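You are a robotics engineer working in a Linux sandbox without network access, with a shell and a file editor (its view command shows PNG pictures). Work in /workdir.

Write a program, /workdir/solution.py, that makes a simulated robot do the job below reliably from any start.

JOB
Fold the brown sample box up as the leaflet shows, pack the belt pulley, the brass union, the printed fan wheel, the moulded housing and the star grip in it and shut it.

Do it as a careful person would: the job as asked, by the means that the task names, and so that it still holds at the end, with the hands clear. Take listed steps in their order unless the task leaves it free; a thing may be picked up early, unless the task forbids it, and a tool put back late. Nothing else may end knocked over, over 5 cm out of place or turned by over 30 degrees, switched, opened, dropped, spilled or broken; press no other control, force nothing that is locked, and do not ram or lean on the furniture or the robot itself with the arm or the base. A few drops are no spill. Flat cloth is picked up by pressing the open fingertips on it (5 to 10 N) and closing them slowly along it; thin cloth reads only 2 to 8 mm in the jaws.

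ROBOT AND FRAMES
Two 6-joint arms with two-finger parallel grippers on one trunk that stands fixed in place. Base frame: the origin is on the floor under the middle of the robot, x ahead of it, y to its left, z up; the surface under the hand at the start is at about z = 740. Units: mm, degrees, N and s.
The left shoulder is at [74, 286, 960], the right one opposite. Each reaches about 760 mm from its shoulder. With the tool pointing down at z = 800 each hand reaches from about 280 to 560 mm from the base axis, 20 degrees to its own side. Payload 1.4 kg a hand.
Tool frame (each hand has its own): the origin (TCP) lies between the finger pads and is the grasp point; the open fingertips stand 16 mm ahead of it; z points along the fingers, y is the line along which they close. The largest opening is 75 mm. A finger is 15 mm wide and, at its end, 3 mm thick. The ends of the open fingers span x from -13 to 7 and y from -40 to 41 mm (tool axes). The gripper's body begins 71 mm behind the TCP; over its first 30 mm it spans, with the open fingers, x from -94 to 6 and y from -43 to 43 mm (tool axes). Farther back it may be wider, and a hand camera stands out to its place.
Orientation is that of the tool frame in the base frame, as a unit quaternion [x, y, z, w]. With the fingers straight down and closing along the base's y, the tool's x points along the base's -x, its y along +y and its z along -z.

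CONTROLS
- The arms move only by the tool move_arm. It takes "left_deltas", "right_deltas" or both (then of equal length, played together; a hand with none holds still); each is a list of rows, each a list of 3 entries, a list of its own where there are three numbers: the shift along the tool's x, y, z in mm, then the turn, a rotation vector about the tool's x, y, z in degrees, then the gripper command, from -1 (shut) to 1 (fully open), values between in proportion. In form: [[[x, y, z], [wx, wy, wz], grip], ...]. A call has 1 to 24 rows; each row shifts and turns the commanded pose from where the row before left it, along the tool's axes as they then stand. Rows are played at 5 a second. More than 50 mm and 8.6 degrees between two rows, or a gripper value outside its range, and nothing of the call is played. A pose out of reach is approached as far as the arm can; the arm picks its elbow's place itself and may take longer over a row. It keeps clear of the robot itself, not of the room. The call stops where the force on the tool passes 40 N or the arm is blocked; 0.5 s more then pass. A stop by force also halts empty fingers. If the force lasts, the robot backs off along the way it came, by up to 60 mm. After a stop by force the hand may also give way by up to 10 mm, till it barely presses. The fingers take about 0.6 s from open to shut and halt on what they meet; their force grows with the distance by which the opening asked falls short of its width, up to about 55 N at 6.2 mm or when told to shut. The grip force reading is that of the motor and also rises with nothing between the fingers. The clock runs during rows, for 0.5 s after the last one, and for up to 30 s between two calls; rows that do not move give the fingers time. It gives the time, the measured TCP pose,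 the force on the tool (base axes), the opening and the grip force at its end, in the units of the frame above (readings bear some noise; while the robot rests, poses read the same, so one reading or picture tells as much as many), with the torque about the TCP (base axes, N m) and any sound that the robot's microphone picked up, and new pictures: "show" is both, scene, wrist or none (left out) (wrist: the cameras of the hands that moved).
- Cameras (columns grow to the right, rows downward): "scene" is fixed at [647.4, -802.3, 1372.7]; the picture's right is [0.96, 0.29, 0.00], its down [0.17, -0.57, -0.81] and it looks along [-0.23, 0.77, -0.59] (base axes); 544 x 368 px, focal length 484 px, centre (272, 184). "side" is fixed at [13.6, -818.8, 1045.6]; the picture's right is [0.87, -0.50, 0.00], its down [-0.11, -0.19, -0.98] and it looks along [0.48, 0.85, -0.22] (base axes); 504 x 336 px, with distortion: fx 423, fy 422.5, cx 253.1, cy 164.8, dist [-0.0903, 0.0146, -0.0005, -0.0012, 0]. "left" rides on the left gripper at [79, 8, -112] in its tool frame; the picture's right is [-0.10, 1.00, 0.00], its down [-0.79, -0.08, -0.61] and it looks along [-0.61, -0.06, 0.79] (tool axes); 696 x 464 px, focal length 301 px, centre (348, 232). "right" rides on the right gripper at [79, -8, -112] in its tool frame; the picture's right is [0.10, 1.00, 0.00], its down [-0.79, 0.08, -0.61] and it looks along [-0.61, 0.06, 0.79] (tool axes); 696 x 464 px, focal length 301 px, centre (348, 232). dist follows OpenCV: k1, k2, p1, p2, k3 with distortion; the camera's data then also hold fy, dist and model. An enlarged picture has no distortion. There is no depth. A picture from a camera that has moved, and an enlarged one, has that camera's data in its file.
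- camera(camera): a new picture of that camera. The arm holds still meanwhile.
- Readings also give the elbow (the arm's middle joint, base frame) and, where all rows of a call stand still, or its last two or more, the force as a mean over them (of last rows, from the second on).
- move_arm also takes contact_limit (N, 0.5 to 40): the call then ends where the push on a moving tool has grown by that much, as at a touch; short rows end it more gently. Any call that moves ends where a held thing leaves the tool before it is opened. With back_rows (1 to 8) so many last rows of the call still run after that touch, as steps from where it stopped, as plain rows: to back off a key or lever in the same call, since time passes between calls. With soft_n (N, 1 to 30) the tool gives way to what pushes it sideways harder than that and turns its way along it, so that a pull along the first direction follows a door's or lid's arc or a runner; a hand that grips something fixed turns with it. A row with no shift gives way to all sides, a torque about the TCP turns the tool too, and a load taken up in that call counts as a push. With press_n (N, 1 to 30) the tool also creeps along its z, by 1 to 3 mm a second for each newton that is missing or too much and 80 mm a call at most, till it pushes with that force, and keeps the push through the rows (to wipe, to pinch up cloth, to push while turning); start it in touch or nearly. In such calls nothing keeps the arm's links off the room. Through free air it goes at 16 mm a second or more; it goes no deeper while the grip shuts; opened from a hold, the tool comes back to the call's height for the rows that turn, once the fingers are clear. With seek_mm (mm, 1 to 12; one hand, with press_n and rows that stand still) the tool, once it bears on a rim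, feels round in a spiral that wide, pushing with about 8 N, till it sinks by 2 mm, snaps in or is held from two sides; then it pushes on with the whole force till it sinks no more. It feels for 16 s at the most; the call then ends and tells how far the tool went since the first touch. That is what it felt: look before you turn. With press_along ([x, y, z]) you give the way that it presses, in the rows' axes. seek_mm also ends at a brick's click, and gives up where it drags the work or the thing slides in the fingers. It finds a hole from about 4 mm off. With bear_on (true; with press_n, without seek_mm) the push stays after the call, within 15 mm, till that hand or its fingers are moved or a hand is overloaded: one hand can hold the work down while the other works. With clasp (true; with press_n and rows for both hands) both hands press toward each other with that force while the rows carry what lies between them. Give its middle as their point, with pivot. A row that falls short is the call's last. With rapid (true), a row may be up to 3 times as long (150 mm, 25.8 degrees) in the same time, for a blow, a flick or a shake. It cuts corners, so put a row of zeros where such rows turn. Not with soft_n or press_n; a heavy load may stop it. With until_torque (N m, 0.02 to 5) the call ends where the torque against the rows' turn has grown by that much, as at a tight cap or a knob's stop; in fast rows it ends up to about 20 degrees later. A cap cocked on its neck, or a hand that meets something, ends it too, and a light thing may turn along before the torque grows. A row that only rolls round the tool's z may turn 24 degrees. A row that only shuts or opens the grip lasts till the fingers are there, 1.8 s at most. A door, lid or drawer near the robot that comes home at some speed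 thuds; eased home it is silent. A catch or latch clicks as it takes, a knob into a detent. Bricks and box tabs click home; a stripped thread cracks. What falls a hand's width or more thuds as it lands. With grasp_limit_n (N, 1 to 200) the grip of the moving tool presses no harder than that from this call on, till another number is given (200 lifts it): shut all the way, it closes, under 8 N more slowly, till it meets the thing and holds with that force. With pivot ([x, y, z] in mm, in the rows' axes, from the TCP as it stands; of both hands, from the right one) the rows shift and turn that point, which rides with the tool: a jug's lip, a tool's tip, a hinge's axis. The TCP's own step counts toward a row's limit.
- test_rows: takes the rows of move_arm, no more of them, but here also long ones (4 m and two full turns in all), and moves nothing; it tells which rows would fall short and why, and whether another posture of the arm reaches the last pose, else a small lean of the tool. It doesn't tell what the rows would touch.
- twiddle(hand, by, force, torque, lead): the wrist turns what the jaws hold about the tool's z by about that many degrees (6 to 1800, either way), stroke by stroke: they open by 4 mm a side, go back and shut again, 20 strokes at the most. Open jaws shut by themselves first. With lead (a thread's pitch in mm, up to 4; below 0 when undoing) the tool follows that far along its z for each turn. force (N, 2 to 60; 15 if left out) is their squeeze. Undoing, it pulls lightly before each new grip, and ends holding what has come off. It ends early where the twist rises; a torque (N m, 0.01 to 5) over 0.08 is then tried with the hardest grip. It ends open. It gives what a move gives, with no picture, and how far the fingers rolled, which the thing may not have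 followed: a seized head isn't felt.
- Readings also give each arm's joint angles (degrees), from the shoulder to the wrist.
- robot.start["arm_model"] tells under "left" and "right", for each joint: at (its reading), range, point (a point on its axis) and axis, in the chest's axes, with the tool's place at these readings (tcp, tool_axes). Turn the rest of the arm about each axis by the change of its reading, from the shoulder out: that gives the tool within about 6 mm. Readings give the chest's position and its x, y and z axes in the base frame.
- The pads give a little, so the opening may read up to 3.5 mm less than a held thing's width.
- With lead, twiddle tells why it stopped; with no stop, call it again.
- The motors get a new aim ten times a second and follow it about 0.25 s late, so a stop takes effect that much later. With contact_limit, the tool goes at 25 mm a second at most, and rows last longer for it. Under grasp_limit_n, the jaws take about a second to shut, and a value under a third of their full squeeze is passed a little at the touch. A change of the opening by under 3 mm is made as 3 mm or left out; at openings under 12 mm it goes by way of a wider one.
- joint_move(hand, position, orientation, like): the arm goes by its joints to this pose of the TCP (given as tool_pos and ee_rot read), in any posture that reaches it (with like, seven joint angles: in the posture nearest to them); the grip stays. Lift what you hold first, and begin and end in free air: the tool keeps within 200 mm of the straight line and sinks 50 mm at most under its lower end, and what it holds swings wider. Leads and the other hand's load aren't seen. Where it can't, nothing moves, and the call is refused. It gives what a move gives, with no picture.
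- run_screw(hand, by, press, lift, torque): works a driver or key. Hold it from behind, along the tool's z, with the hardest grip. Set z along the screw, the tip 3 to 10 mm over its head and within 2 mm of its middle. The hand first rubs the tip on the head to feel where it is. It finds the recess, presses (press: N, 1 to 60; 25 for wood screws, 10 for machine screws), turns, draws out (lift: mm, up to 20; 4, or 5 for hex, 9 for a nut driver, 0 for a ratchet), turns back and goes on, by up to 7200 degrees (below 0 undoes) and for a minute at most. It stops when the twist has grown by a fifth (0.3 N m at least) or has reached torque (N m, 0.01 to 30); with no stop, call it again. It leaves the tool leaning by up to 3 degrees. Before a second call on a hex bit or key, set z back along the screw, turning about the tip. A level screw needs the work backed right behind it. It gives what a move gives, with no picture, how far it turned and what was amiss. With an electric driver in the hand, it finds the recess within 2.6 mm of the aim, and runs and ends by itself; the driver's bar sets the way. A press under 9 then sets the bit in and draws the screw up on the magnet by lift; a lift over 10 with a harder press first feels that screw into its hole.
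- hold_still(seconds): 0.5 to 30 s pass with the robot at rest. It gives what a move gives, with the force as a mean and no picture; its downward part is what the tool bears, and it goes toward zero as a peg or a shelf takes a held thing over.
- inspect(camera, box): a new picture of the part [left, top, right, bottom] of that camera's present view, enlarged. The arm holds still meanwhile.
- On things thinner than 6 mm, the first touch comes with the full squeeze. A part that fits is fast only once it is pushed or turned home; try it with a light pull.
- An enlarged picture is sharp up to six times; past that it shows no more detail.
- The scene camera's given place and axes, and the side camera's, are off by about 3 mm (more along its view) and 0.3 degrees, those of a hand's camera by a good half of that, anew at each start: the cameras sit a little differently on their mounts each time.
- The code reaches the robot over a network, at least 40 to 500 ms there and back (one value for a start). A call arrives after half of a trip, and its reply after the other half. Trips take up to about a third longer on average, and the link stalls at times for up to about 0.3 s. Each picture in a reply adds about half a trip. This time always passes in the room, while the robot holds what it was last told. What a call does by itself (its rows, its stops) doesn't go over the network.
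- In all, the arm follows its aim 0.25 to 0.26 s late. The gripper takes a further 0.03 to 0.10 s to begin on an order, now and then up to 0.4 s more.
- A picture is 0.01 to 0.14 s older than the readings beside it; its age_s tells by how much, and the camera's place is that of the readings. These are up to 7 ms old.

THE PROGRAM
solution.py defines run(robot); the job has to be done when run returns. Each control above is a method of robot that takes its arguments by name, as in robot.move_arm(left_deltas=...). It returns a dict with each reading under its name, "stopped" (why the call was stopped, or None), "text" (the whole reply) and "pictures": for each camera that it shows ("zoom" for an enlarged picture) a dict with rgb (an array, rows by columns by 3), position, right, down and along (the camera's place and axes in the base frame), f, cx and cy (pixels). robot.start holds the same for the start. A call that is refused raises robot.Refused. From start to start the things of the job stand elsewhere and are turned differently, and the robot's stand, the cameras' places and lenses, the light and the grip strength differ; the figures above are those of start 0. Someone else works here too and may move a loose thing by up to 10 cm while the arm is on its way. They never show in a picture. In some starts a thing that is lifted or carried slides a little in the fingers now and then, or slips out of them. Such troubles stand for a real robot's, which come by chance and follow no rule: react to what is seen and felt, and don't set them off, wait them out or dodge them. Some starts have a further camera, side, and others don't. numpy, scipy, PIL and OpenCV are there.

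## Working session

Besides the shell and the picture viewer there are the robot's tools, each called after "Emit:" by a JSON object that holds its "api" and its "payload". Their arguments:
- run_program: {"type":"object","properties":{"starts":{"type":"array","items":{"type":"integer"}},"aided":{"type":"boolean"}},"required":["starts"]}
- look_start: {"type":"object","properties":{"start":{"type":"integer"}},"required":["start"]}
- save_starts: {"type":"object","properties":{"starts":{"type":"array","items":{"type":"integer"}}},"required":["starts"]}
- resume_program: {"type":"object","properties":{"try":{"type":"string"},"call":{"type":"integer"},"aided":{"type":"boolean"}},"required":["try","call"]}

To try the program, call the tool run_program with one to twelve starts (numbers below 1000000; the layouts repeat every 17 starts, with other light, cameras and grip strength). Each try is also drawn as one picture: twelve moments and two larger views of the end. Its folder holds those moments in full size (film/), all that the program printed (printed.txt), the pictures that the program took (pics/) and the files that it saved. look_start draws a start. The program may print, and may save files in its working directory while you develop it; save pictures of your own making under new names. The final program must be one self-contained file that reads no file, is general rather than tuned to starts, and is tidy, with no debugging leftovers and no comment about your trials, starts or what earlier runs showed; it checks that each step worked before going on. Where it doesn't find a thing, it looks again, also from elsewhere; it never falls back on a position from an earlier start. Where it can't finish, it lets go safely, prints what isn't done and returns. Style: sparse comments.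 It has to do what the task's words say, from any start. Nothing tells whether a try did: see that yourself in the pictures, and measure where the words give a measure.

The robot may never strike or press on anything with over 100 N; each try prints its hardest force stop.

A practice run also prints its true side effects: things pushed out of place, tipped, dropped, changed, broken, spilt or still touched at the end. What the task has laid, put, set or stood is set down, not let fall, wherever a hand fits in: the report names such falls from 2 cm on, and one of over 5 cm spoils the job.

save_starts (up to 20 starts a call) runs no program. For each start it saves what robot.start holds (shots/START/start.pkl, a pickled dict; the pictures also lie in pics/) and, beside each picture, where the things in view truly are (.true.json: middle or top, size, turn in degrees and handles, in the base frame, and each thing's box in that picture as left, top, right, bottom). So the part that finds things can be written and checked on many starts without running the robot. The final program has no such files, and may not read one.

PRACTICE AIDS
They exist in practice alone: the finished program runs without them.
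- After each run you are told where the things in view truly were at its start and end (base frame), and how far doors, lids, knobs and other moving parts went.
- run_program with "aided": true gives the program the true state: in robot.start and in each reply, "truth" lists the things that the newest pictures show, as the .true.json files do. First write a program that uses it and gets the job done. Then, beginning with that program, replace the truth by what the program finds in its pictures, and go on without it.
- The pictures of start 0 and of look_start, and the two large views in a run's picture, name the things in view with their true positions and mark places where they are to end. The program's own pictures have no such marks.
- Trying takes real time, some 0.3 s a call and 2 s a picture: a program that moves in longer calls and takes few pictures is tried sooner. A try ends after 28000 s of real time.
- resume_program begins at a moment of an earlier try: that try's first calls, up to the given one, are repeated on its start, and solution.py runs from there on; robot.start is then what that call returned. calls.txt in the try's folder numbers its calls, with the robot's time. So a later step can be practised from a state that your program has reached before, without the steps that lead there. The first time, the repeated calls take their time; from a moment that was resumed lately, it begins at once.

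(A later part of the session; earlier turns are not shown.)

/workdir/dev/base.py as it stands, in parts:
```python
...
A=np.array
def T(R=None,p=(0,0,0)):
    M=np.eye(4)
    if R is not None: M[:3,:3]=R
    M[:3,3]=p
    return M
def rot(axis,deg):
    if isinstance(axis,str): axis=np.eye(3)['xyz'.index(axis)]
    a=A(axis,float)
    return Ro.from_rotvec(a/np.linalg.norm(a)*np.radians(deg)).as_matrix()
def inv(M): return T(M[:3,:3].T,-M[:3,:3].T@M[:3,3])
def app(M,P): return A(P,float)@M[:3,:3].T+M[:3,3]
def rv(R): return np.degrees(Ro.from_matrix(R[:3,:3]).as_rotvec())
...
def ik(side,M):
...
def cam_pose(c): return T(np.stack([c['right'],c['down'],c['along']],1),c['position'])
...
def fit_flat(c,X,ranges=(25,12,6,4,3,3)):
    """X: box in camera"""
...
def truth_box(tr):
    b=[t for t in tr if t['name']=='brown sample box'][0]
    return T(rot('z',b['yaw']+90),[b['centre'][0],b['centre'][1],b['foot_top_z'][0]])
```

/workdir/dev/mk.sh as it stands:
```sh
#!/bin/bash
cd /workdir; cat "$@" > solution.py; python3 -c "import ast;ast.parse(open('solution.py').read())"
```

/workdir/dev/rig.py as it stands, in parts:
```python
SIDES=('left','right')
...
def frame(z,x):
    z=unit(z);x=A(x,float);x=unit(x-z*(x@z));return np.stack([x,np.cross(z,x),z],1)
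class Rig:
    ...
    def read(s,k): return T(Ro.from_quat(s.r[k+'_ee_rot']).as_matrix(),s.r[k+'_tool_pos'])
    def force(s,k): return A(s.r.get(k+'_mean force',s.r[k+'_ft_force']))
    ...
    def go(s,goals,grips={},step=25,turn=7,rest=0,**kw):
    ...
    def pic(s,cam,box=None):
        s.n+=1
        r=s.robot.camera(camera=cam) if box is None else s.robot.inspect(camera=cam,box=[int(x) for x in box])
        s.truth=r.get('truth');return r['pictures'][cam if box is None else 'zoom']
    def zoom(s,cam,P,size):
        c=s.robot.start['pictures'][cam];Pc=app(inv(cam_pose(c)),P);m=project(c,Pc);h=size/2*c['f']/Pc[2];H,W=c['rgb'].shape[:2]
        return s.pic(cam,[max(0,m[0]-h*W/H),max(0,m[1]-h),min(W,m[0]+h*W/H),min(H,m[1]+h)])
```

View /workdir/tmp/a.png

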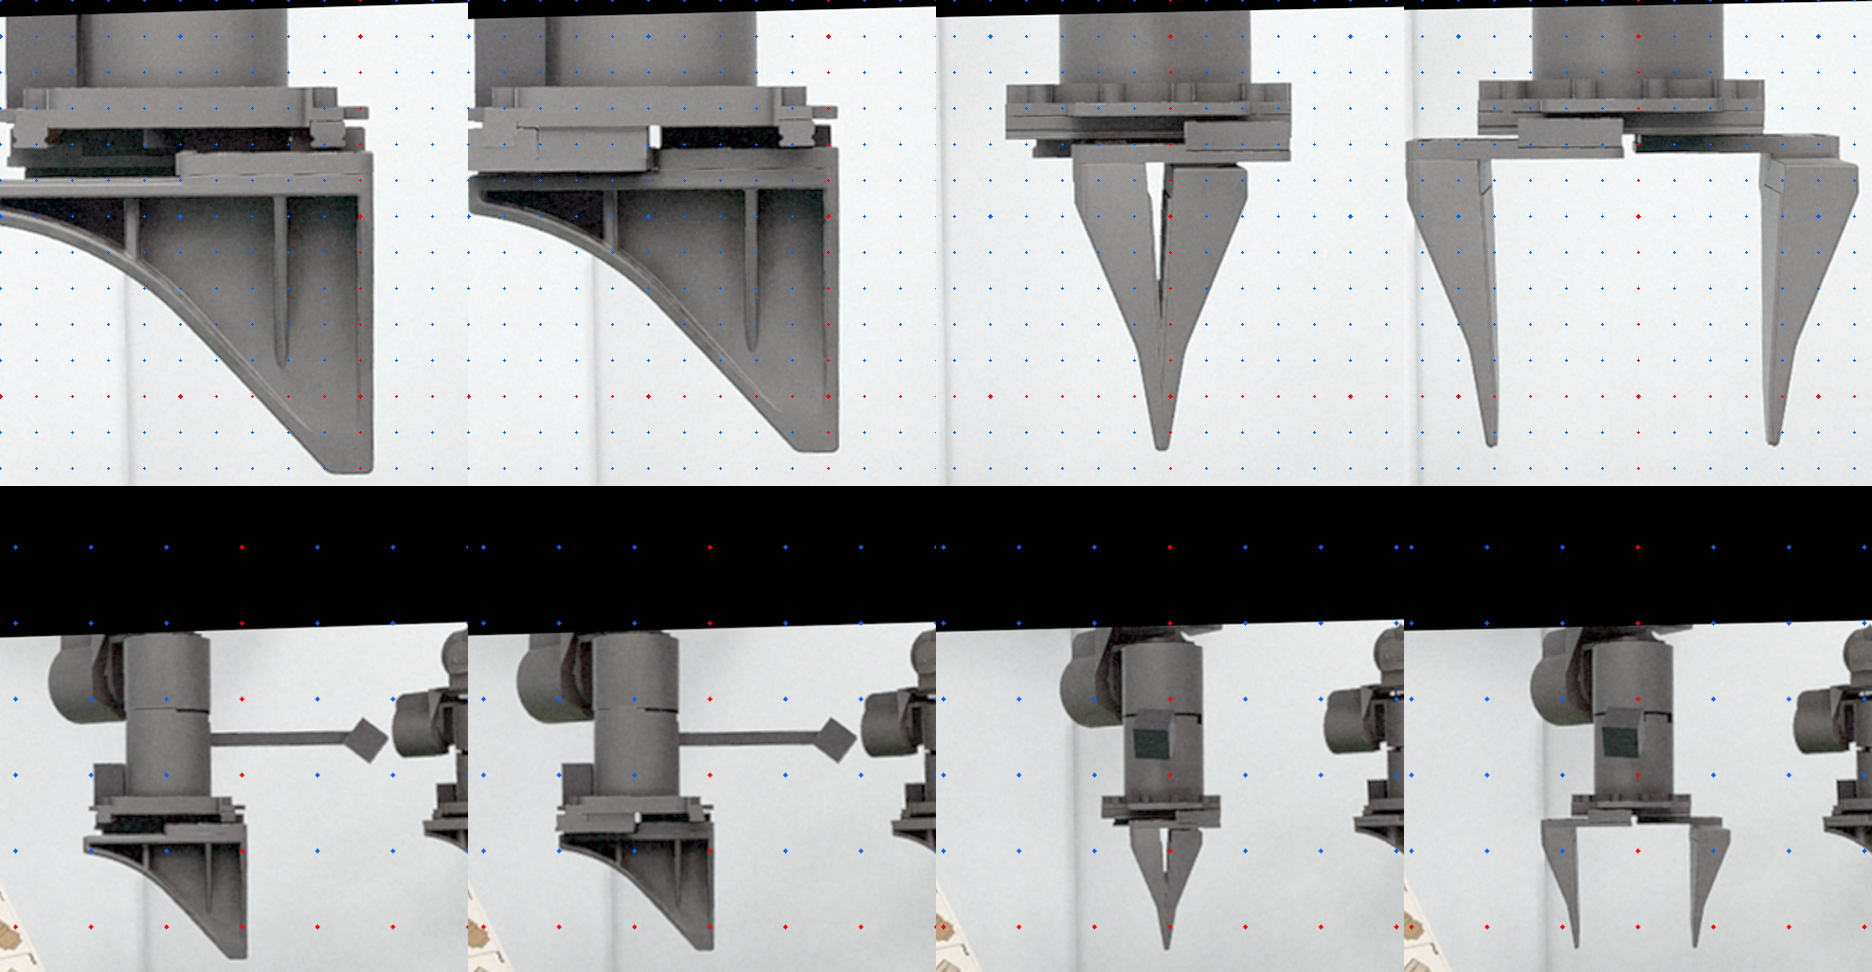

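```bash
cd /workdir
cat >> dev/base.py <<'E'
def fk(side,q):
    s=1 if side=='left' else -1
    M=T(rot('z',-s*q[0]),[60,300*s,960])@T(rot('y',q[1]),[20,0,0])@T(rot('y',q[2]),[0,0,264])@T(rot('y',q[3]),[-60,0,245])
    return M@T(rot('x',-s*(q[4]-90)),[0,0,74])@T(rot('z',-s*q[5]))@T(None,[44,0,166.3])
E
cat > tmp/t5.py <<'E'
import sys;sys.path.insert(0,'dev')
from base import *
import pickle
from scipy.optimize import least_squares
res=[r for r in pickle.load(open('tmp/res.pkl','rb')) if r[3]>120]
Q=[A(r[2])[[0,1,3,4,5,6]] for r in res]
print(np.max([abs((inv(r[0])@fk('left',q))[:3,3]) for r,q in zip(res,Q)],0),np.max([abs(rv(inv(r[0])@fk('left',q))) for r,q in zip(res,Q)],0))
np.set_printoptions(precision=2)
DQ=A([ik('left',r[1])[0]-ik('left',r[0])[0] for r in res])
for q,d in zip(Q,DQ): print(q,d)
def grav(q):
    M=fk('left',q);c=app(M,[-44,0,-110]);J=[]
    for j in range(6):
        d=np.zeros(6);d[j]=1;J.append(app(fk('left',q+d),[-44,0,-110])[2]-c[2])
    return -A(J)/5
G=[grav(q) for q in Q]
for name,use in (('off',[1,0,0,0]),('off+base',[1,0,1,0]),('off+base+tool',[1,1,1,0]),('all',[1,1,1,1])):
    def f(x):
        o=[]
        for r,q,g in zip(res,Q,G):
            E=inv(fk('left',q))@fk('left',q+x[:6]+use[3]*x[18:24]*g)@T(Ro.from_rotvec(np.radians(x[9:12])*use[1]).as_matrix(),x[6:9]*use[1])
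            Bx=T(None,[437,-69,740])@T(Ro.from_rotvec(np.radians(x[15:18])*use[2]).as_matrix(),x[12:15]*use[2])@T(None,[-437,69,-740])
            D=inv(Bx@r[0]@E)@r[1];o+=[*D[:3,3],*rv(D)*3]
        return np.r_[o,x*.1]
    s=least_squares(f,np.zeros(24));r=s.fun[:-24].reshape(-1,6);print(name,r.std(0),s.x)
E
python3 tmp/t5.py
```

```text
[0.6 0.9 0.6] [0.1 0.1 0.1]
[ 11.2  19.6 123.9   3.1  67.7  71.2] [-0.23  0.87 -0.72  1.05  0.37 -2.36]
[ 55.3  33.6 107.5  24.6 130.   46.1] [-0.33  1.59 -1.35  1.69  1.11 -2.15]
[ 48.7  17.6 133.6  -2.3  98.4 -42. ] [-0.21  1.81 -1.27  1.09  1.08 -3.11]
[ 49.8  31.1 102.5  33.7  91.4   2. ] [-0.14  1.92 -1.66  1.51  1.37 -2.7 ]
[ 35.5  36.7 101.8   9.6 101.2  55.3] [-0.5   1.51 -1.46  1.28  0.27 -3.23]
[33.7 41.3 70.8 66.7 88.  31.8] [-0.19  1.6  -1.74  1.35  1.03 -2.29]
[ 34.1  28.9 114.9  11.  107.3  74.2] [-0.4   0.96 -1.1   1.72  0.57 -2.37]
[ 50.6  41.4  78.   29.2 130.7  36.9] [-0.88  0.31  0.53 -0.32  0.03 -4.08]
[ 40.1  12.2 123.   11.5 113.9  83.3] [-0.02  1.12 -1.27  1.9   0.75 -2.46]
[ 30.4  20.5 123.   18.7 103.6  55.5] [ 0.11  0.55 -0.19  0.99  0.72 -1.98]
[42.3 52.3 60.9 47.1 99.  26.6] [-0.63  1.87 -2.19  1.85  0.76 -2.94]
[ 57.9  26.4  99.3  33.9 111.4 -37. ] [-0.23  2.31 -1.69  1.41  1.46 -2.6 ]
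[ 55.7  37.2  77.2  53.4 109.9  -6.1] [-0.08  2.49 -2.5   2.02  1.26 -2.49]
[ 27.8  21.6 107.2  39.   81.2 -14.5] [ 0.27  1.05 -0.56  0.69  1.08 -2.  ]
[ 53.7  24.3 104.   31.2  91.3 -78.4] [ 0.04  2.08 -1.42  1.18  1.63 -2.3 ]
[45.7 35.1 90.1 45.9 90.7  3.9] [-0.13  1.97 -1.87  1.64  1.21 -2.51]
[ 15.8  23.6 135.3 -20.5  74.3  66.5] [ 0.14  0.9  -0.62  0.79  0.75 -2.36]
[ 35.3  44.9  76.7  48.6 105.5  -0.3] [-0.5   1.76 -2.07  1.73  0.71 -2.52]
[ 26.   22.9  98.2  50.5  69.  -96.2] [ 0.67  0.96 -0.97  0.99  1.45 -1.7 ]
[ 40.3  18.6 116.9  -0.9 108.3  -1.6] [-0.79  1.1  -0.76  0.86  0.08 -3.55]
[ 41.   27.9 100.4  31.6 117.3  89.2] [-0.1   1.32 -1.71  2.16  0.71 -2.32]
off [1.84 1.59 1.64 0.94 0.89 0.81] [-0.31  1.28 -1.    1.09  0.72 -2.74  0.    0.    0.    0.    0.    0.    0.    0.    0.    0.    0.    0.    0.    0.    0.    0.    0.    0.  ]
off+base [0.94 1.29 1.11 0.92 0.64 0.59] [-0.94  1.74 -0.13  0.88 -0.14 -3.03 -0.    0.    0.    0.    0.    0.    5.2  -5.58  8.43  0.01 -1.4   0.03  0.    0.    0.    0.    0.    0.  ]
off+base+tool [0.95 1.31 1.06 0.87 0.49 0.58] [-0.87  1.45  0.01  0.78 -0.09 -1.93 -0.46  1.28  0.91  0.04  0.26  0.95  4.42 -5.04  7.26  0.15 -1.32 -0.04  0.    0.    0.    0.    0.    0.  ]
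all [0.95 1.27 1.04 0.76 0.48 0.54] [-0.9   2.04 -0.16  0.67 -0.07 -1.93 -0.46  1.26  2.72  0.05  0.19  0.95  4.89 -5.67 13.06 -0.08 -1.74 -0.04  0.   -0.04  0.02  1.39  3.68  0.  ]
```

```bash
cd /workdir; cat > dev/quick.py <<'E'
TIP=A([0,0,16.])
def tool(p,z,x,pt=TIP):
    R=frame(z,x);return T(R,A(p,float)-R@A(pt,float))
def lean(az,el):
    a,e=np.radians([az,el]);return A([np.cos(a)*np.cos(e),np.sin(a)*np.cos(e),-np.sin(e)])
class Q(Rig):
    def __init__(s,robot):
        super().__init__(robot);s.dq={k:np.zeros(6) for k in SIDES};s.B=truth_box(robot.start['truth']);s.ang={};s.upd(robot.start['truth'])
    def upd(s,tr):
        for t in tr or []:
            if 'now' in t: s.ang[t['name'][17:]]=t['now']
            if t['name']=='brown sample box': s.B=truth_box(tr)
    def cal(s,k,rg=(30,20,12,6,4,3,3)):
        c=s.pic(k);s.upd(s.truth);M=s.read(k);C=cam_pose(c);X,d=fit_flat(c,inv(s.true(k)@inv(M)@C)@s.B,rg);Mt=s.B@inv(X)@inv(C)@M
        old=s.true(k)
        if d['n']>50: s.dq[k]=ik(k,Mt)[0]-ik(k,M)[0]
        print('cal',k,d['n'],round(d['med'],2),s.dq[k],(Mt-old)[:3,3])
    def true(s,k): return fk(k,ik(k,s.read(k))[0]+s.dq[k])
    def to(s,k,Mb):
        q,m=ik(k,s.B@Mb)
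        if m<3 or abs(q[3])>87 or abs(q[5])>117: print('LIMIT',k,q,m)
        return fk(k,q-s.dq[k])
    def mv(s,goals,grips={},**kw):
        r=s.go({k:[s.to(k,M) for M in (v if isinstance(v,list) else [v])] for k,v in goals.items()},grips,**kw);s.upd(s.r.get('truth'));return r
    def rep(s,tag,k,pt=TIP,names=(),see=None):
        if see is not None: s.zoom(see[0],app(s.B,see[1]),see[2]);s.upd(s.truth)
        print(s.n,tag,'tip',app(inv(s.B)@s.true(k),pt),'lag',app(s.read(k),pt)-app(s.cmd[k],pt),'F',s.force(k),'B',s.B[:3,3],{n:s.ang.get(n) for n in names})
E
cat > dev/e2.py <<'E'
def run(robot):
    g=Q(robot);g.cal('left');g.cal('right')
    H=lambda z:tool([0,-10,z],lean(70,55),[-1,0,0])
    pt=[0,0,16]
    L=lambda v,z,el=45:tool([0,v,z],lean(-90,el),[-1,0,0],pt)
    g.mv({'left':L(160,120),'right':H(120)},{'left':-1,'right':-1})
    g.mv({'left':L(150,40),'right':H(40)},rest=1);g.cal('left');g.cal('right')
    g.mv({'left':L(146,12),'right':H(12)},rest=1,step=10);g.cal('left')
    for z in (6,3,0,-3,-6):
        g.mv({'right':H(z)},rest=2,step=3);g.rep(f'hold {z}','right')
    see=('scene',[0,120,10],110);N=['left side']
    for z in (5,2,0,-2):
        g.mv({'left':L(146,z)},rest=2,step=3);g.rep(f'down {z}','left')
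    for v in (141,138,135,132):
        g.mv({'left':L(v,-1)},rest=2,step=2);g.rep(f'in {v}','left',names=N,see=see)
    for th in (5,10,15,20,30,40,50):
        t=np.radians(th);g.mv({'left':L(91.3+42*np.cos(t),42*np.sin(t))},rest=2,step=2);g.rep(f'arc {th}','left',names=N,see=see)
    g.mv({'left':L(160,40)},rest=2,step=5);g.rep('off','left',names=N,see=see)
E
dev/mk.sh dev/base.py dev/rig.py dev/quick.py dev/e2.py
cat > dev/sheet.py <<'E'
import sys,glob,cv2,numpy as np,os
run=sorted(glob.glob('/workdir/runs/'+(sys.argv[1] if sys.argv[1]!='.' else '')+'*'))[-1];pat=sys.argv[2];sel=sys.argv[3] if len(sys.argv)>3 else ':';cols=int(sys.argv[4]) if len(sys.argv)>4 else 4
f=sorted(glob.glob(run+'/film/*.png')) if pat=='film' else sorted([x for p in pat.split(',') for x in glob.glob(run+'/pics/*'+p+'*.png')],key=lambda x:int(os.path.basename(x).split('_')[0]))
if sel.startswith('n'): 
    a,b=[int(x) for x in sel[1:].split('-')];f=[x for x in f if a<=int(os.path.basename(x).split('_')[0])<=b]
else: f=eval('f['+sel+']') if ':' in sel else [f[int(i)] for i in sel.split(',')]
w=min(696,1600//cols);h=w*2//3;ims=[]
for x in f:
    im=cv2.resize(cv2.imread(x),(w,h),interpolation=cv2.INTER_AREA);cv2.putText(im,os.path.basename(x)[:-4],(3,15),0,.5,(0,0,255),1);ims.append(im)
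while len(ims)%cols: ims.append(ims[0]*0)
cv2.imwrite('/workdir/tmp/a.png',np.vstack([np.hstack(ims[i:i+cols]) for i in range(0,len(ims),cols)]));print(run,len(f))
E
```

```text
(no output)
```

Emit:
{"api": "run_program", "payload": {"starts": [4], "aided": true}}

```text
start 4: the program ran to its end; ended at 59 s after 41 calls; force stops 0; side effects: return box is still touched; picture: runs/005_start4/film.png
truly, at the start (base frame, mm): brown sample box middle [415.0, -12.0, 741.0], turned -87.0 degrees; belt pulley middle [312.0, 252.0, 748.0], turned -93.0 degrees; brown sample box inside top [417.0, -12.0, 743.0], turned -87.0 degrees; brass union middle [420.0, 229.0, 749.0], turned -16.0 degrees; printed fan wheel middle [243.0, -194.0, 749.0], turned -96.0 degrees; moulded housing middle [393.0, -239.0, 748.0], turned 61.0 degrees; star grip middle [308.0, -313.0, 749.0], turned -71.0 degrees; brown sample box left front ear middle [314.0, 96.0, 741.0], turned to -0.0 degrees (shut 90.0, open 0.0); brown sample box left side middle [408.0, 102.0, 741.0], turned to 0.0 degrees (shut 90.0, open 0.0); brown sample box front wall middle [324.0, -18.0, 741.0], turned to -0.0 degrees (shut 90.0, open 0.0); brown sample box wall top middle [298.0, -20.0, 741.0], turned to -0.0 degrees (shut 90.0, open 0.0); brown sample box inner wall middle [272.0, -21.0, 741.0], turned to 0.0 degrees (shut 90.0, open 0.0); brown sample box right front ear middle [328.0, -132.0, 741.0], turned to -0.0 degrees (shut 90.0, open 0.0); brown sample box left back ear middle [499.0, 107.0, 741.0], turned to 0.0 degrees (shut 90.0, open 0.0); brown sample box back wall middle [507.0, -7.0, 741.0], turned to -0.0 degrees (shut 90.0, open 0.0); brown sample box right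 side middle [422.0, -126.0, 741.0], turned to 0.0 degrees (shut 90.0, open 0.0)
truly, at the end (base frame, mm): brown sample box middle [416.0, -11.0, 741.0], turned -87.0 degrees; belt pulley middle [312.0, 252.0, 748.0], turned -93.0 degrees; brown sample box inside top [418.0, -11.0, 743.0], turned -87.0 degrees; brass union middle [420.0, 229.0, 749.0], turned -16.0 degrees; printed fan wheel middle [243.0, -194.0, 749.0], turned -96.0 degrees; moulded housing middle [393.0, -239.0, 748.0], turned 61.0 degrees; star grip middle [308.0, -313.0, 749.0], turned -71.0 degrees; brown sample box left side middle [410.0, 103.0, 742.0], turned to 0.9 degrees (shut 90.0, open 0.0); brown sample box right side middle [423.0, -125.0, 741.0], turned to 0.0 degrees (shut 90.0, open 0.0); brown sample box front wall middle [325.0, -16.0, 741.0], turned to 0.0 degrees (shut 90.0, open 0.0); brown sample box back wall middle [508.0, -6.0, 741.0], turned to 0.0 degrees (shut 90.0, open 0.0); brown sample box left back ear middle [501.0, 108.0, 742.0], turned to 0.0 degrees (shut 90.0, open 0.0); brown sample box left front ear middle [316.0, 97.0, 742.0], turned to 0.0 degrees (shut 90.0, open 0.0); brown sample box wall top middle [299.0, -18.0, 741.0], turned to -0.0 degrees (shut 90.0, open 0.0); brown sample box right front ear middle [329.0, -130.0, 742.0], turned to -0.0 degrees (shut 90.0, open 0.0); brown sample box right back ear middle [514.0, -119.0, 741.0], turned to 0.0 degrees (shut 90.0, open 0.0)
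truly, parts that move: brown sample box left front ear turns from 90 (shut) to 0 (open) degrees: -0 at the start, -0 to -0 on the way, 0 at the end; brown sample box left side turns from 90 (shut) to 0 (open) degrees: 0 at the start, 0 to 0.9 on the way, 0.9 at the end; brown sample box front wall turns from 90 (shut) to 0 (open) degrees: -0 at the start, -0 to -0 on the way, 0 at the end; brown sample box wall top turns from 90 (shut) to 0 (open) degrees: -0 at the start, -0 to -0 on the way, -0 at the end; brown sample box inner wall turns from 90 (shut) to 0 (open) degrees: 0 at the start, 0 to 0 on the way, 0 at the end; brown sample box right front ear turns from 90 (shut) to 0 (open) degrees: -0 at the start, -0 to -0 on the way, -0 at the end; brown sample box left back ear turns from 90 (shut) to 0 (open) degrees: 0 at the start, 0 to 0 on the way, 0 at the end; brown sample box back wall turns from 90 (shut) to 0 (open) degrees: -0 at the start, -0 to -0 on the way, 0 at the end
.3  2.6 -2.  -2.3 -4. ] [-5.5 -0.4  2.3]
cal right 280 0.13 [ 1.4 -1.   1.8 -1.6  1.6  2.6] [-2.   3.3 -3.6]
cal left 135 0.12 [-1.7 -1.2  2.7 -2.6 -3.3 -5.8] [ 1.8  8.9 -5.6]
cal right 142 0.15 [ 0.9 -0.   0.7 -1.6  2.   1.8] [ 6.5 -2.5 -3.5]
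cal left 117 0.12 [-1.8 -1.7  2.8 -2.1 -3.  -6. ] [-1.2  1.1  1.6]
9 hold 6 tip [  1.4 -10.5   8.9] lag [ 1.3 -0.5  2.9] F [ 0.1 -0.1  1.6] B [415. -12. 740.] {}
10 hold 3 tip [  0.9 -11.6   5.7] lag [ 0.8 -1.5  2.7] F [-0.9 -0.5  1.2] B [415. -12. 740.] {}
11 hold 0 tip [  0.9 -11.1   3.3] lag [ 0.8 -1.1  3.4] F [-1.6 -0.7  1.6] B [415. -12. 740.] {}
12 hold -3 tip [  1.1 -10.5   3. ] lag [ 1.  -0.5  6.1] F [-0.9 -0.7  2.7] B [415. -12. 740.] {}
13 hold -6 tip [  0.5 -10.1   2.6] lag [1.4 0.8 8.7] F [-2.9 -2.2  4.9] B [416. -11. 740.] {}
14 down 5 tip [ -0.6 146.2   6.3] lag [-0.6  0.2  1.4] F [-3.7 -0.4  2.2] B [416. -11. 740.] {}
15 down 2 tip [ -1.  146.7   3.5] lag [-1.1  0.7  1.6] F [-2.6  0.1  1.5] B [416. -11. 740.] {}
16 down 0 tip [ -0.5 146.5   2.6] lag [-0.6  0.5  2.7] F [-1.3  0.2  1.6] B [416. -11. 740.] {}
17 down -2 tip [ -0.3 146.4   1.8] lag [-0.4  0.4  4. ] F [-1.3  0.5  2.4] B [416. -11. 740.] {}
19 in 141 tip [  0.4 141.9   2. ] lag [0.3 1.  3.1] F [0.1 1.1 1.3] B [416. -11. 740.] {'left side': -0.0}
21 in 138 tip [  0.3 141.7   2. ] lag [0.1 3.8 3.2] F [-0.7  2.8  1.2] B [416. -11. 740.] {'left side': 0.0}
23 in 135 tip [  0.3 141.5   2. ] lag [-0.   6.7  3.2] F [-1.7  3.5  2.3] B [416. -11. 740.] {'left side': 0.0}
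25 in 132 tip [  0.5 141.3   1.9] lag [0.  9.5 3.1] F [-0.7  5.3  2.5] B [416. -11. 740.] {'left side': 0.1}
27 arc 5 tip [  0.6 141.4   2.1] lag [ 0.1  8.5 -1.5] F [0.3 4.3 0. ] B [416. -11. 740.] {'left side': 0.1}
29 arc 10 tip [  0.5 141.5   2.1] lag [-0.   9.1 -5.1] F [ 1.1  3.2 -1.6] B [416. -11. 740.] {'left side': 0.1}
31 arc 15 tip [  0.3 140.1   3.8] lag [-0.2  8.4 -7. ] F [ 1.   2.5 -1.8] B [416. -11. 740.] {'left side': 0.0}
33 arc 20 tip [ -0.3 133.3  10.4] lag [-0.5  2.7 -3.9] F [ 4.1  0.6 -2.8] B [416. -11. 740.] {'left side': 0.9}
35 arc 30 tip [ -0.5 130.9  14.9] lag [-0.7  3.3 -6.1] F [ 0.6  0.6 -2. ] B [416. -11. 740.] {'left side': 0.9}
37 arc 40 tip [ -0.1 125.   22.2] lag [-0.3  1.6 -4.8] F [ 2.6  0.3 -2.4] B [416. -11. 740.] {'left side': 0.9}
39 arc 50 tip [  0.1 120.8  27.5] lag [-0.2  2.6 -4.7] F [ 1.4  0.3 -1.4] B [416. -11. 740.] {'left side': 0.9}
41 off tip [ -0.6 160.7  36.1] lag [-0.6  0.7 -3.9] F [ 2.8 -0.5 -2.3] B [416. -11. 740.] {'left side': 0.9}
```

```bash
cd /workdir; cat $(ls -d runs/* | tail -1)/printed.txt; python3 dev/sheet.py . zoom : 4
```

```text
cal left 284 0.14 [-0.1 -2.3  2.6 -2.  -2.3 -4. ] [-5.5 -0.4  2.3]
cal right 280 0.13 [ 1.4 -1.   1.8 -1.6  1.6  2.6] [-2.   3.3 -3.6]
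cal left 135 0.12 [-1.7 -1.2  2.7 -2.6 -3.3 -5.8] [ 1.8  8.9 -5.6]
cal right 142 0.15 [ 0.9 -0.   0.7 -1.6  2.   1.8] [ 6.5 -2.5 -3.5]
cal left 117 0.12 [-1.8 -1.7  2.8 -2.1 -3.  -6. ] [-1.2  1.1  1.6]
9 hold 6 tip [  1.4 -10.5   8.9] lag [ 1.3 -0.5  2.9] F [ 0.1 -0.1  1.6] B [415. -12. 740.] {}
10 hold 3 tip [  0.9 -11.6   5.7] lag [ 0.8 -1.5  2.7] F [-0.9 -0.5  1.2] B [415. -12. 740.] {}
11 hold 0 tip [  0.9 -11.1   3.3] lag [ 0.8 -1.1  3.4] F [-1.6 -0.7  1.6] B [415. -12. 740.] {}
12 hold -3 tip [  1.1 -10.5   3. ] lag [ 1.  -0.5  6.1] F [-0.9 -0.7  2.7] B [415. -12. 740.] {}
13 hold -6 tip [  0.5 -10.1   2.6] lag [1.4 0.8 8.7] F [-2.9 -2.2  4.9] B [416. -11. 740.] {}
14 down 5 tip [ -0.6 146.2   6.3] lag [-0.6  0.2  1.4] F [-3.7 -0.4  2.2] B [416. -11. 740.] {}
15 down 2 tip [ -1.  146.7   3.5] lag [-1.1  0.7  1.6] F [-2.6  0.1  1.5] B [416. -11. 740.] {}
16 down 0 tip [ -0.5 146.5   2.6] lag [-0.6  0.5  2.7] F [-1.3  0.2  1.6] B [416. -11. 740.] {}
17 down -2 tip [ -0.3 146.4   1.8] lag [-0.4  0.4  4. ] F [-1.3  0.5  2.4] B [416. -11. 740.] {}
19 in 141 tip [  0.4 141.9   2. ] lag [0.3 1.  3.1] F [0.1 1.1 1.3] B [416. -11. 740.] {'left side': -0.0}
21 in 138 tip [  0.3 141.7   2. ] lag [0.1 3.8 3.2] F [-0.7  2.8  1.2] B [416. -11. 740.] {'left side': 0.0}
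23 in 135 tip [  0.3 141.5   2. ] lag [-0.   6.7  3.2] F [-1.7  3.5  2.3] B [416. -11. 740.] {'left side': 0.0}
25 in 132 tip [  0.5 141.3   1.9] lag [0.  9.5 3.1] F [-0.7  5.3  2.5] B [416. -11. 740.] {'left side': 0.1}
27 arc 5 tip [  0.6 141.4   2.1] lag [ 0.1  8.5 -1.5] F [0.3 4.3 0. ] B [416. -11. 740.] {'left side': 0.1}
29 arc 10 tip [  0.5 141.5   2.1] lag [-0.   9.1 -5.1] F [ 1.1  3.2 -1.6] B [416. -11. 740.] {'left side': 0.1}
31 arc 15 tip [  0.3 140.1   3.8] lag [-0.2  8.4 -7. ] F [ 1.   2.5 -1.8] B [416. -11. 740.] {'left side': 0.0}
33 arc 20 tip [ -0.3 133.3  10.4] lag [-0.5  2.7 -3.9] F [ 4.1  0.6 -2.8] B [416. -11. 740.] {'left side': 0.9}
35 arc 30 tip [ -0.5 130.9  14.9] lag [-0.7  3.3 -6.1] F [ 0.6  0.6 -2. ] B [416. -11. 740.] {'left side': 0.9}
37 arc 40 tip [ -0.1 125.   22.2] lag [-0.3  1.6 -4.8] F [ 2.6  0.3 -2.4] B [416. -11. 740.] {'left side': 0.9}
39 arc 50 tip [  0.1 120.8  27.5] lag [-0.2  2.6 -4.7] F [ 1.4  0.3 -1.4] B [416. -11. 740.] {'left side': 0.9}
41 off tip [ -0.6 160.7  36.1] lag [-0.6  0.7 -3.9] F [ 2.8 -0.5 -2.3] B [416. -11. 740.] {'left side': 0.9}
/workdir/runs/005_start4 12
```

View /workdir/tmp/a.png

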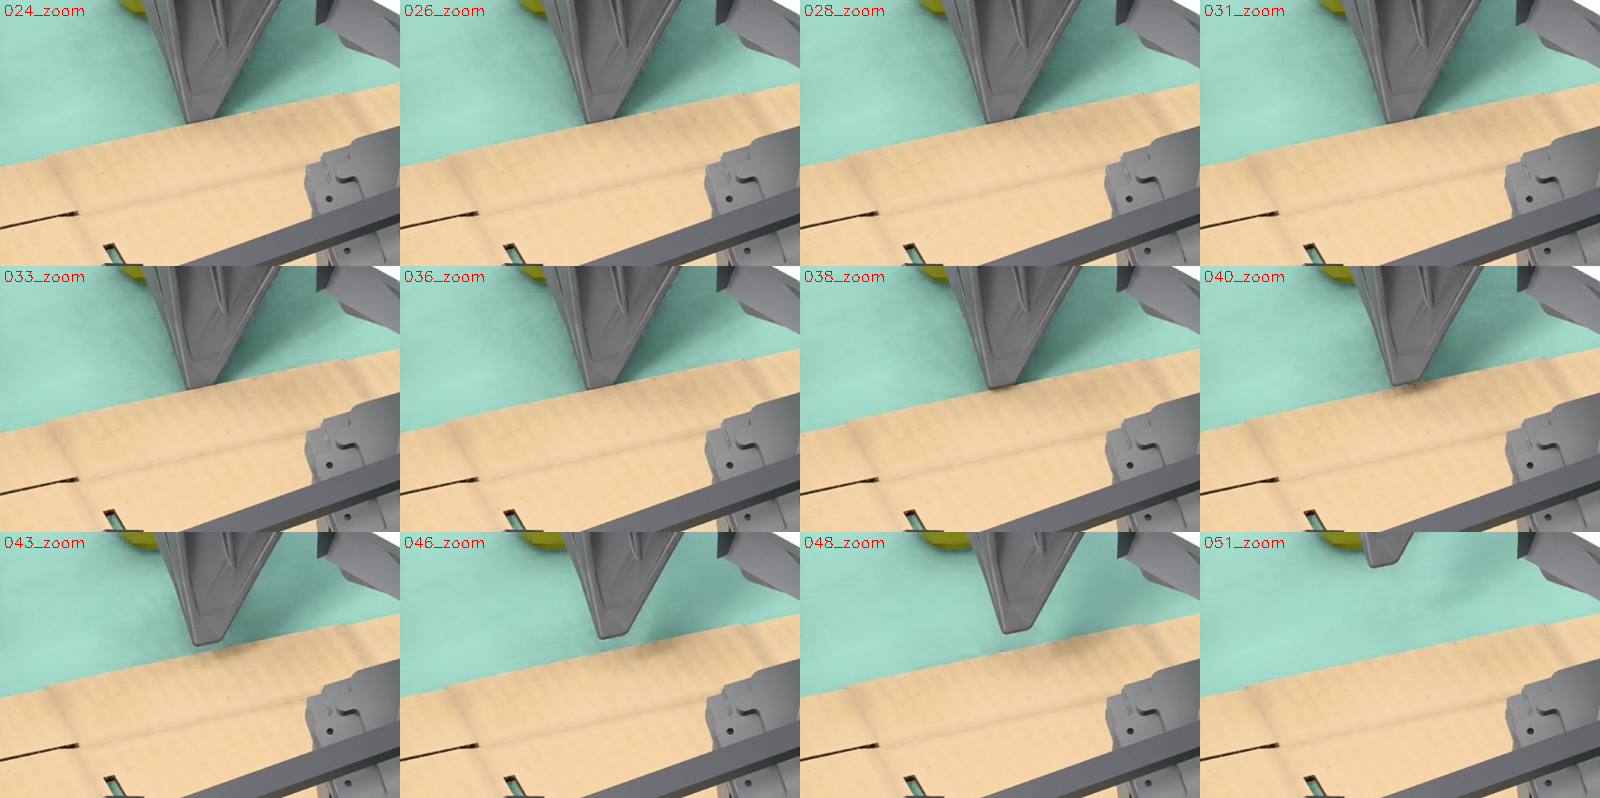

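```bash
cd /workdir; cat >> dev/base.py <<'E'
_log=None
def print(*a):
    global _log
    import builtins
    if __name__=='__main__' or 'base'==__name__: return builtins.print(*a)
    if _log is None: _log=open('log.txt','w')
    builtins.print(*a,file=_log,flush=True)
E
cat > dev/e2.py <<'E'
def run(robot):
    g=Q(robot);g.cal('left');g.cal('right')
    H=lambda z:tool([0,-10,z],lean(70,55),[-1,0,0])
    w=40;pt=[0,w/2+1,16]
    for el in (65,45,28):
        L=lambda v,z:tool([0,v,z],lean(-90,el),[-1,0,0],pt)
        if el==65:
            g.mv({'left':L(160,120),'right':H(120)},{'left':w/37.5-1,'right':-1})
            g.mv({'left':L(150,40),'right':H(40)},rest=1);g.cal('left');g.cal('right')
            g.mv({'right':[H(3),H(-22)]},rest=2,step=8);g.rep('hold','right')
        g.mv({'left':L(150,30)},rest=1,step=10);g.cal('left')
        see=('scene',[0,120,10],110);N=['left side']
        g.mv({'left':L(146,-4)},rest=2,step=5);g.rep(f'down {el}','left',pt)
        for v in (136,128,122):
            g.mv({'left':L(v,-2)},rest=2,step=2);g.rep(f'in {v}','left',pt,names=N)
        for th in (5,10,15,20,25,30,40,50):
            t=np.radians(th);g.mv({'left':L(91.3+31*np.cos(t),46*np.sin(t))},rest=2,step=2);g.rep(f'arc {th}','left',pt,names=N)
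            if th in (20,50): g.rep(f'arc {th}','left',pt,names=N,see=see)
        g.mv({'left':L(160,40)},rest=2,step=5);g.rep('off','left',pt,names=N,see=see)
        if g.ang['left side']>8: break
E
dev/mk.sh dev/base.py dev/rig.py dev/quick.py dev/e2.py
cat > dev/lg <<'E'
#!/bin/bash
cd /workdir; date; d=$(ls -d runs/* | tail -${1:-1}); for x in $d; do echo == $x; cat $x/log.txt $x/printed.txt; done
E
chmod +x dev/lg
```

```text
(no output)
```

Emit:
{"api": "run_program", "payload": {"starts": [4], "aided": true}}

```text
start 4: the program ran to its end; ended at 113 s after 61 calls; force stops 0; side effects: return box is still touched; picture: runs/006_start4/film.png
truly, at the start (base frame, mm): brown sample box middle [415.0, -12.0, 741.0], turned -87.0 degrees; belt pulley middle [312.0, 252.0, 748.0], turned -93.0 degrees; brown sample box inside top [417.0, -12.0, 743.0], turned -87.0 degrees; brass union middle [420.0, 229.0, 749.0], turned -16.0 degrees; printed fan wheel middle [243.0, -194.0, 749.0], turned -96.0 degrees; moulded housing middle [393.0, -239.0, 748.0], turned 61.0 degrees; star grip middle [308.0, -313.0, 749.0], turned -71.0 degrees; brown sample box left front ear middle [314.0, 96.0, 741.0], turned to -0.0 degrees (shut 90.0, open 0.0); brown sample box left side middle [408.0, 102.0, 741.0], turned to 0.0 degrees (shut 90.0, open 0.0); brown sample box front wall middle [324.0, -18.0, 741.0], turned to -0.0 degrees (shut 90.0, open 0.0); brown sample box wall top middle [298.0, -20.0, 741.0], turned to -0.0 degrees (shut 90.0, open 0.0); brown sample box inner wall middle [272.0, -21.0, 741.0], turned to 0.0 degrees (shut 90.0, open 0.0); brown sample box right front ear middle [328.0, -132.0, 741.0], turned to -0.0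 degrees (shut 90.0, open 0.0); brown sample box left back ear middle [499.0, 107.0, 741.0], turned to 0.0 degrees (shut 90.0, open 0.0); brown sample box back wall middle [507.0, -7.0, 741.0], turned to -0.0 degrees (shut 90.0, open 0.0); brown sample box right side middle [422.0, -126.0, 741.0], turned to 0.0 degrees (shut 90.0, open 0.0)
truly, at the end (base frame, mm): brown sample box middle [422.0, -3.0, 741.0], turned -87.0 degrees; belt pulley middle [312.0, 252.0, 748.0], turned -93.0 degrees; brown sample box inside top [424.0, -3.0, 743.0], turned -87.0 degrees; brass union middle [423.0, 224.0, 749.0], turned -14.0 degrees; printed fan wheel middle [243.0, -194.0, 749.0], turned -96.0 degrees; moulded housing middle [393.0, -239.0, 748.0], turned 61.0 degrees; star grip middle [308.0, -313.0, 749.0], turned -71.0 degrees; brown sample box left side middle [415.0, 111.0, 741.0], turned to 0.0 degrees (shut 90.0, open 0.0); brown sample box right side middle [429.0, -117.0, 742.0], turned to 0.0 degrees (shut 90.0, open 0.0); brown sample box front wall middle [330.0, -8.0, 741.0], turned to 0.0 degrees (shut 90.0, open 0.0); brown sample box back wall middle [514.0, 3.0, 741.0], turned to 0.0 degrees (shut 90.0, open 0.0); brown sample box left back ear middle [506.0, 116.0, 742.0], turned to 0.0 degrees (shut 90.0, open 0.0); brown sample box wall top middle [305.0, -10.0, 742.0], turned to -0.0 degrees (shut 90.0, open 0.0); brown sample box left front ear middle [321.0, 106.0, 742.0], turned to 0.0 degrees (shut 90.0, open 0.0); brown sample box right back ear middle [520.0, -111.0, 742.0], turned to 0.0 degrees (shut 90.0, open 0.0); brown sample box right front ear middle [335.0, -122.0, 742.0], turned to -0.0 degrees (shut 90.0, open 0.0)
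truly, parts that move: brown sample box left front ear turns from 90 (shut) to 0 (open) degrees: -0 at the start, -0 to -0 on the way, 0 at the end; brown sample box left side turns from 90 (shut) to 0 (open) degrees: 0 at the start, 0 to 1.1 on the way, 0 at the end; brown sample box front wall turns from 90 (shut) to 0 (open) degrees: -0 at the start, -0 to -0 on the way, 0 at the end; brown sample box wall top turns from 90 (shut) to 0 (open) degrees: -0 at the start, -0 to -0 on the way, -0 at the end; brown sample box inner wall turns from 90 (shut) to 0 (open) degrees: 0 at the start, 0 to 0 on the way, 0 at the end; brown sample box right front ear turns from 90 (shut) to 0 (open) degrees: -0 at the start, -0 to -0 on the way, -0 at the end; brown sample box left back ear turns from 90 (shut) to 0 (open) degrees: 0 at the start, 0 to 0 on the way, 0 at the end; brown sample box back wall turns from 90 (shut) to 0 (open) degrees: -0 at the start, -0 to -0 on the way, 0 at the end
```

```bash
cd /workdir; dev/lg; python3 dev/sheet.py . zoom : 3
```

```text
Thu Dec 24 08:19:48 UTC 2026
== runs/006_start4
cal left 284 0.14 [-0.1 -2.3  2.5 -2.  -2.3 -4. ] [-5.4 -0.4  2.4]
cal right 280 0.13 [ 1.4 -1.   1.8 -1.6  1.7  2.6] [-2.   3.3 -3.6]
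cal left 153 0.13 [-1.5 -2.1  3.  -2.4 -2.9 -5.5] [ 1.7  8.6 -2.6]
cal right 141 0.17 [ 0.8  0.   0.7 -1.6  1.9  1.8] [ 6.8 -2.8 -3.4]
7 hold tip [  2.4 -11.    2. ] lag [ 8.4  7.9 24.1] F [-2.2 -2.6  8.9] B [421.  -3. 740.] {}
cal left 122 0.11 [-1.4 -2.4  3.5 -2.7 -2.7 -5.3] [-1.4 -0.5  0.1]
10 down 65 tip [ -0.2 147.2   3.4] lag [-0.3  1.2  7.6] F [-3.3  1.5  4.4] B [421.  -3. 740.] {}
11 in 136 tip [ -0.3 146.2   3.4] lag [-0.7 10.3  5.7] F [-1.9  4.5  3.9] B [421.  -3. 740.] {'left side': 0.0}
12 in 128 tip [ -0.  139.8   3.7] lag [-0.5 12.   6.1] F [-0.9  3.5  3.3] B [421.  -3. 740.] {'left side': 0.0}
13 in 122 tip [  0.  139.2   3.6] lag [-0.7 17.4  6.2] F [-0.6  5.7  4. ] B [421.  -3. 740.] {'left side': 0.0}
14 arc 5 tip [ -1.  139.3   3.9] lag [-0.8 17.3  0.3] F [-0.8  5.1  1.2] B [422.  -3. 740.] {'left side': 0.0}
15 arc 10 tip [ -0.9 139.3   4. ] lag [-1.6 17.7 -3.6] F [-0.8  4.8 -0. ] B [422.  -3. 740.] {'left side': 0.0}
16 arc 15 tip [ -0.9 139.5   5.1] lag [-1.7 18.5 -6.5] F [-2.   4.7 -1.2] B [422.  -3. 740.] {'left side': 1.1}
17 arc 20 tip [ -2.6 139.6   6.5] lag [-3.5 19.3 -8.8] F [-0.2  4.  -1.4] B [422.  -3. 740.] {'left side': 1.1}
18 arc 20 tip [ -2.6 139.6   6.5] lag [-3.5 19.3 -8.8] F [-0.2  4.  -1.4] B [422.  -3. 740.] {'left side': 1.1}
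19 arc 25 tip [ -3.1 126.2  14.5] lag [-3.5  6.8 -4.8] F [ 1.1 -0.2 -1.3] B [422.  -3. 740.] {'left side': 0.2}
20 arc 30 tip [ -0.9 124.   17.2] lag [-1.2  5.9 -5.7] F [-0.2  0.5 -1.4] B [422.  -3. 740.] {'left side': 0.2}
21 arc 40 tip [ -0.7 119.3  23.8] lag [-0.9  4.3 -5.7] F [-1.   0.6 -1.4] B [422.  -3. 740.] {'left side': 0.2}
22 arc 50 tip [ -0.2 116.   31. ] lag [-0.5  4.9 -4.2] F [-1.5  1.3 -1.4] B [422.  -3. 740.] {'left side': 0.2}
23 arc 50 tip [ -0.2 116.   31. ] lag [-0.5  4.9 -4.2] F [-1.5  1.3 -1.4] B [422.  -3. 740.] {'left side': 0.2}
25 off tip [  0.6 159.7  38.7] lag [ 0.6 -0.3 -1.3] F [ 2.8 -1.1 -1.4] B [422.  -3. 740.] {'left side': 0.2}
cal left 119 0.17 [-1.5 -2.4  3.5 -2.3 -2.7 -5.6] [-1.1  1.5 -0.1]
28 down 45 tip [  1.1 148.6   3.6] lag [1.  2.7 7.9] F [-1.   2.   4.7] B [422.  -3. 740.] {}
29 in 136 tip [  1.4 140.8   3.8] lag [1.1 5.  6.1] F [-1.8  1.9  2.9] B [422.  -3. 740.] {'left side': 0.1}
30 in 128 tip [  1.2 140.3   3.7] lag [ 0.6 12.6  6.1] F [-2.5  6.3  4.9] B [422.  -3. 740.] {'left side': 0.2}
31 in 122 tip [  1.1 139.5   3.8] lag [ 0.4 17.9  6.3] F [-3.3  8.2  5.8] B [422.  -3. 740.] {'left side': 0.4}
32 arc 5 tip [  2.5 139.4   4.1] lag [ 1.7 17.6  0.5] F [0.8 7.1 2.5] B [422.  -3. 740.] {'left side': 0.4}
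33 arc 10 tip [  2.6 139.3   4.3] lag [ 1.8 17.9 -3.4] F [ 2.6  6.2 -0.1] B [422.  -3. 740.] {'left side': 0.4}
34 arc 15 tip [  2.9 139.5   4.4] lag [ 2.  18.8 -7.3] F [ 1.6  5.5 -1.6] B [422.  -3. 740.] {'left side': 0.4}
35 arc 20 tip [  1.5 139.5   4.7] lag [  0.5  19.6 -10.8] F [ 2.   4.9 -2.1] B [422.  -3. 740.] {'left side': 0.4}
36 arc 20 tip [  1.5 139.5   4.7] lag [  0.5  19.6 -10.8] F [ 2.   4.9 -2.1] B [422.  -3. 740.] {'left side': 0.4}
37 arc 25 tip [ -2.  124.8  14.5] lag [-2.4  5.5 -4.8] F [ 1.2 -0.3 -1.9] B [422.  -3. 740.] {'left side': 0.0}
38 arc 30 tip [ -0.1 123.5  17.8] lag [-0.5  5.5 -5.1] F [ 1.2 -0.2 -2.2] B [422.  -3. 740.] {'left side': 0.0}
39 arc 40 tip [  0.7 120.3  24.5] lag [ 0.3  5.4 -5. ] F [-0.   0.3 -2.1] B [422.  -3. 740.] {'left side': 0.0}
40 arc 50 tip [  0.5 116.2  30.7] lag [ 0.1  5.1 -4.5] F [ 2.3  0.3 -2. ] B [422.  -3. 740.] {'left side': 0.0}
41 arc 50 tip [  0.5 116.2  30.7] lag [ 0.1  5.1 -4.5] F [ 2.3  0.3 -2. ] B [422.  -3. 740.] {'left side': 0.0}
43 off tip [ -1.9 160.6  36.8] lag [-1.9  0.6 -3.2] F [-1.4 -0.7 -1. ] B [422.  -3. 740.] {'left side': 0.0}
cal left 119 0.12 [-1.9 -2.   3.  -1.1 -2.7 -6.7] [-0.9  2.3 -1.4]
46 down 28 tip [ -0.3 148.    8.3] lag [-0.4  2.1 12.6] F [-4.6 -0.3  6.5] B [422.  -3. 740.] {}
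47 in 136 tip [  3.1 135.5   6. ] lag [ 3.1 -0.5  8.1] F [1.5 1.4 2.1] B [422.  -3. 740.] {'left side': 0.0}
48 in 128 tip [  3.3 131.1   5.6] lag [3.2 3.3 7.7] F [2.  2.7 1.1] B [422.  -3. 740.] {'left side': -0.0}
49 in 122 tip [  3.3 125.5   5.5] lag [3.1 3.7 7.6] F [-0.2  2.6  2.5] B [422.  -3. 740.] {'left side': -0.0}
50 arc 5 tip [  1.8 124.4   5.7] lag [1.6 2.3 1.7] F [ 2.3  0.7 -1.5] B [422.  -3. 740.] {'left side': 0.0}
51 arc 10 tip [ -0.9 122.6   7.2] lag [-1.1  0.8 -0.8] F [ 2.5  0.3 -2.5] B [422.  -3. 740.] {'left side': 0.0}
52 arc 15 tip [ -1.3 122.6  11.4] lag [-1.5  1.4 -0.5] F [ 1.  -0.2 -1.9] B [422.  -3. 740.] {'left side': 0.0}
53 arc 20 tip [ -0.3 121.7  14.6] lag [-0.5  1.3 -1.2] F [ 1.1  0.8 -1.2] B [422.  -3. 740.] {'left side': 0.0}
54 arc 20 tip [ -0.3 121.7  14.6] lag [-0.5  1.3 -1.2] F [ 1.1  0.8 -1.2] B [422.  -3. 740.] {'left side': 0.0}
55 arc 25 tip [ -0.1 120.4  18.5] lag [-0.3  1.1 -0.9] F [ 0.8  0.8 -2.5] B [422.  -3. 740.] {'left side': 0.0}
56 arc 30 tip [ -0.4 119.2  23.2] lag [-0.7  1.1  0.2] F [ 2.9  1.1 -2.2] B [422.  -3. 740.] {'left side': 0.0}
57 arc 40 tip [ -0.1 116.1  28.7] lag [-0.3  1.1 -0.9] F [ 2.1  0.9 -2.3] B [422.  -3. 740.] {'left side': 0.0}
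58 arc 50 tip [ -0.5 112.6  34.8] lag [-0.7  1.4 -0.5] F [ 2.9  0.9 -1.5] B [422.  -3. 740.] {'left side': 0.0}
59 arc 50 tip [ -0.5 112.6  34.8] lag [-0.7  1.4 -0.5] F [ 2.9  0.9 -1.5] B [422.  -3. 740.] {'left side': 0.0}
61 off tip [ -0.9 161.9  39.9] lag [-0.9  1.9  0. ] F [-3.2 -1.9  0.2] B [422.  -3. 740.] {'left side': 0.0}
/workdir/runs/006_start4 9
```

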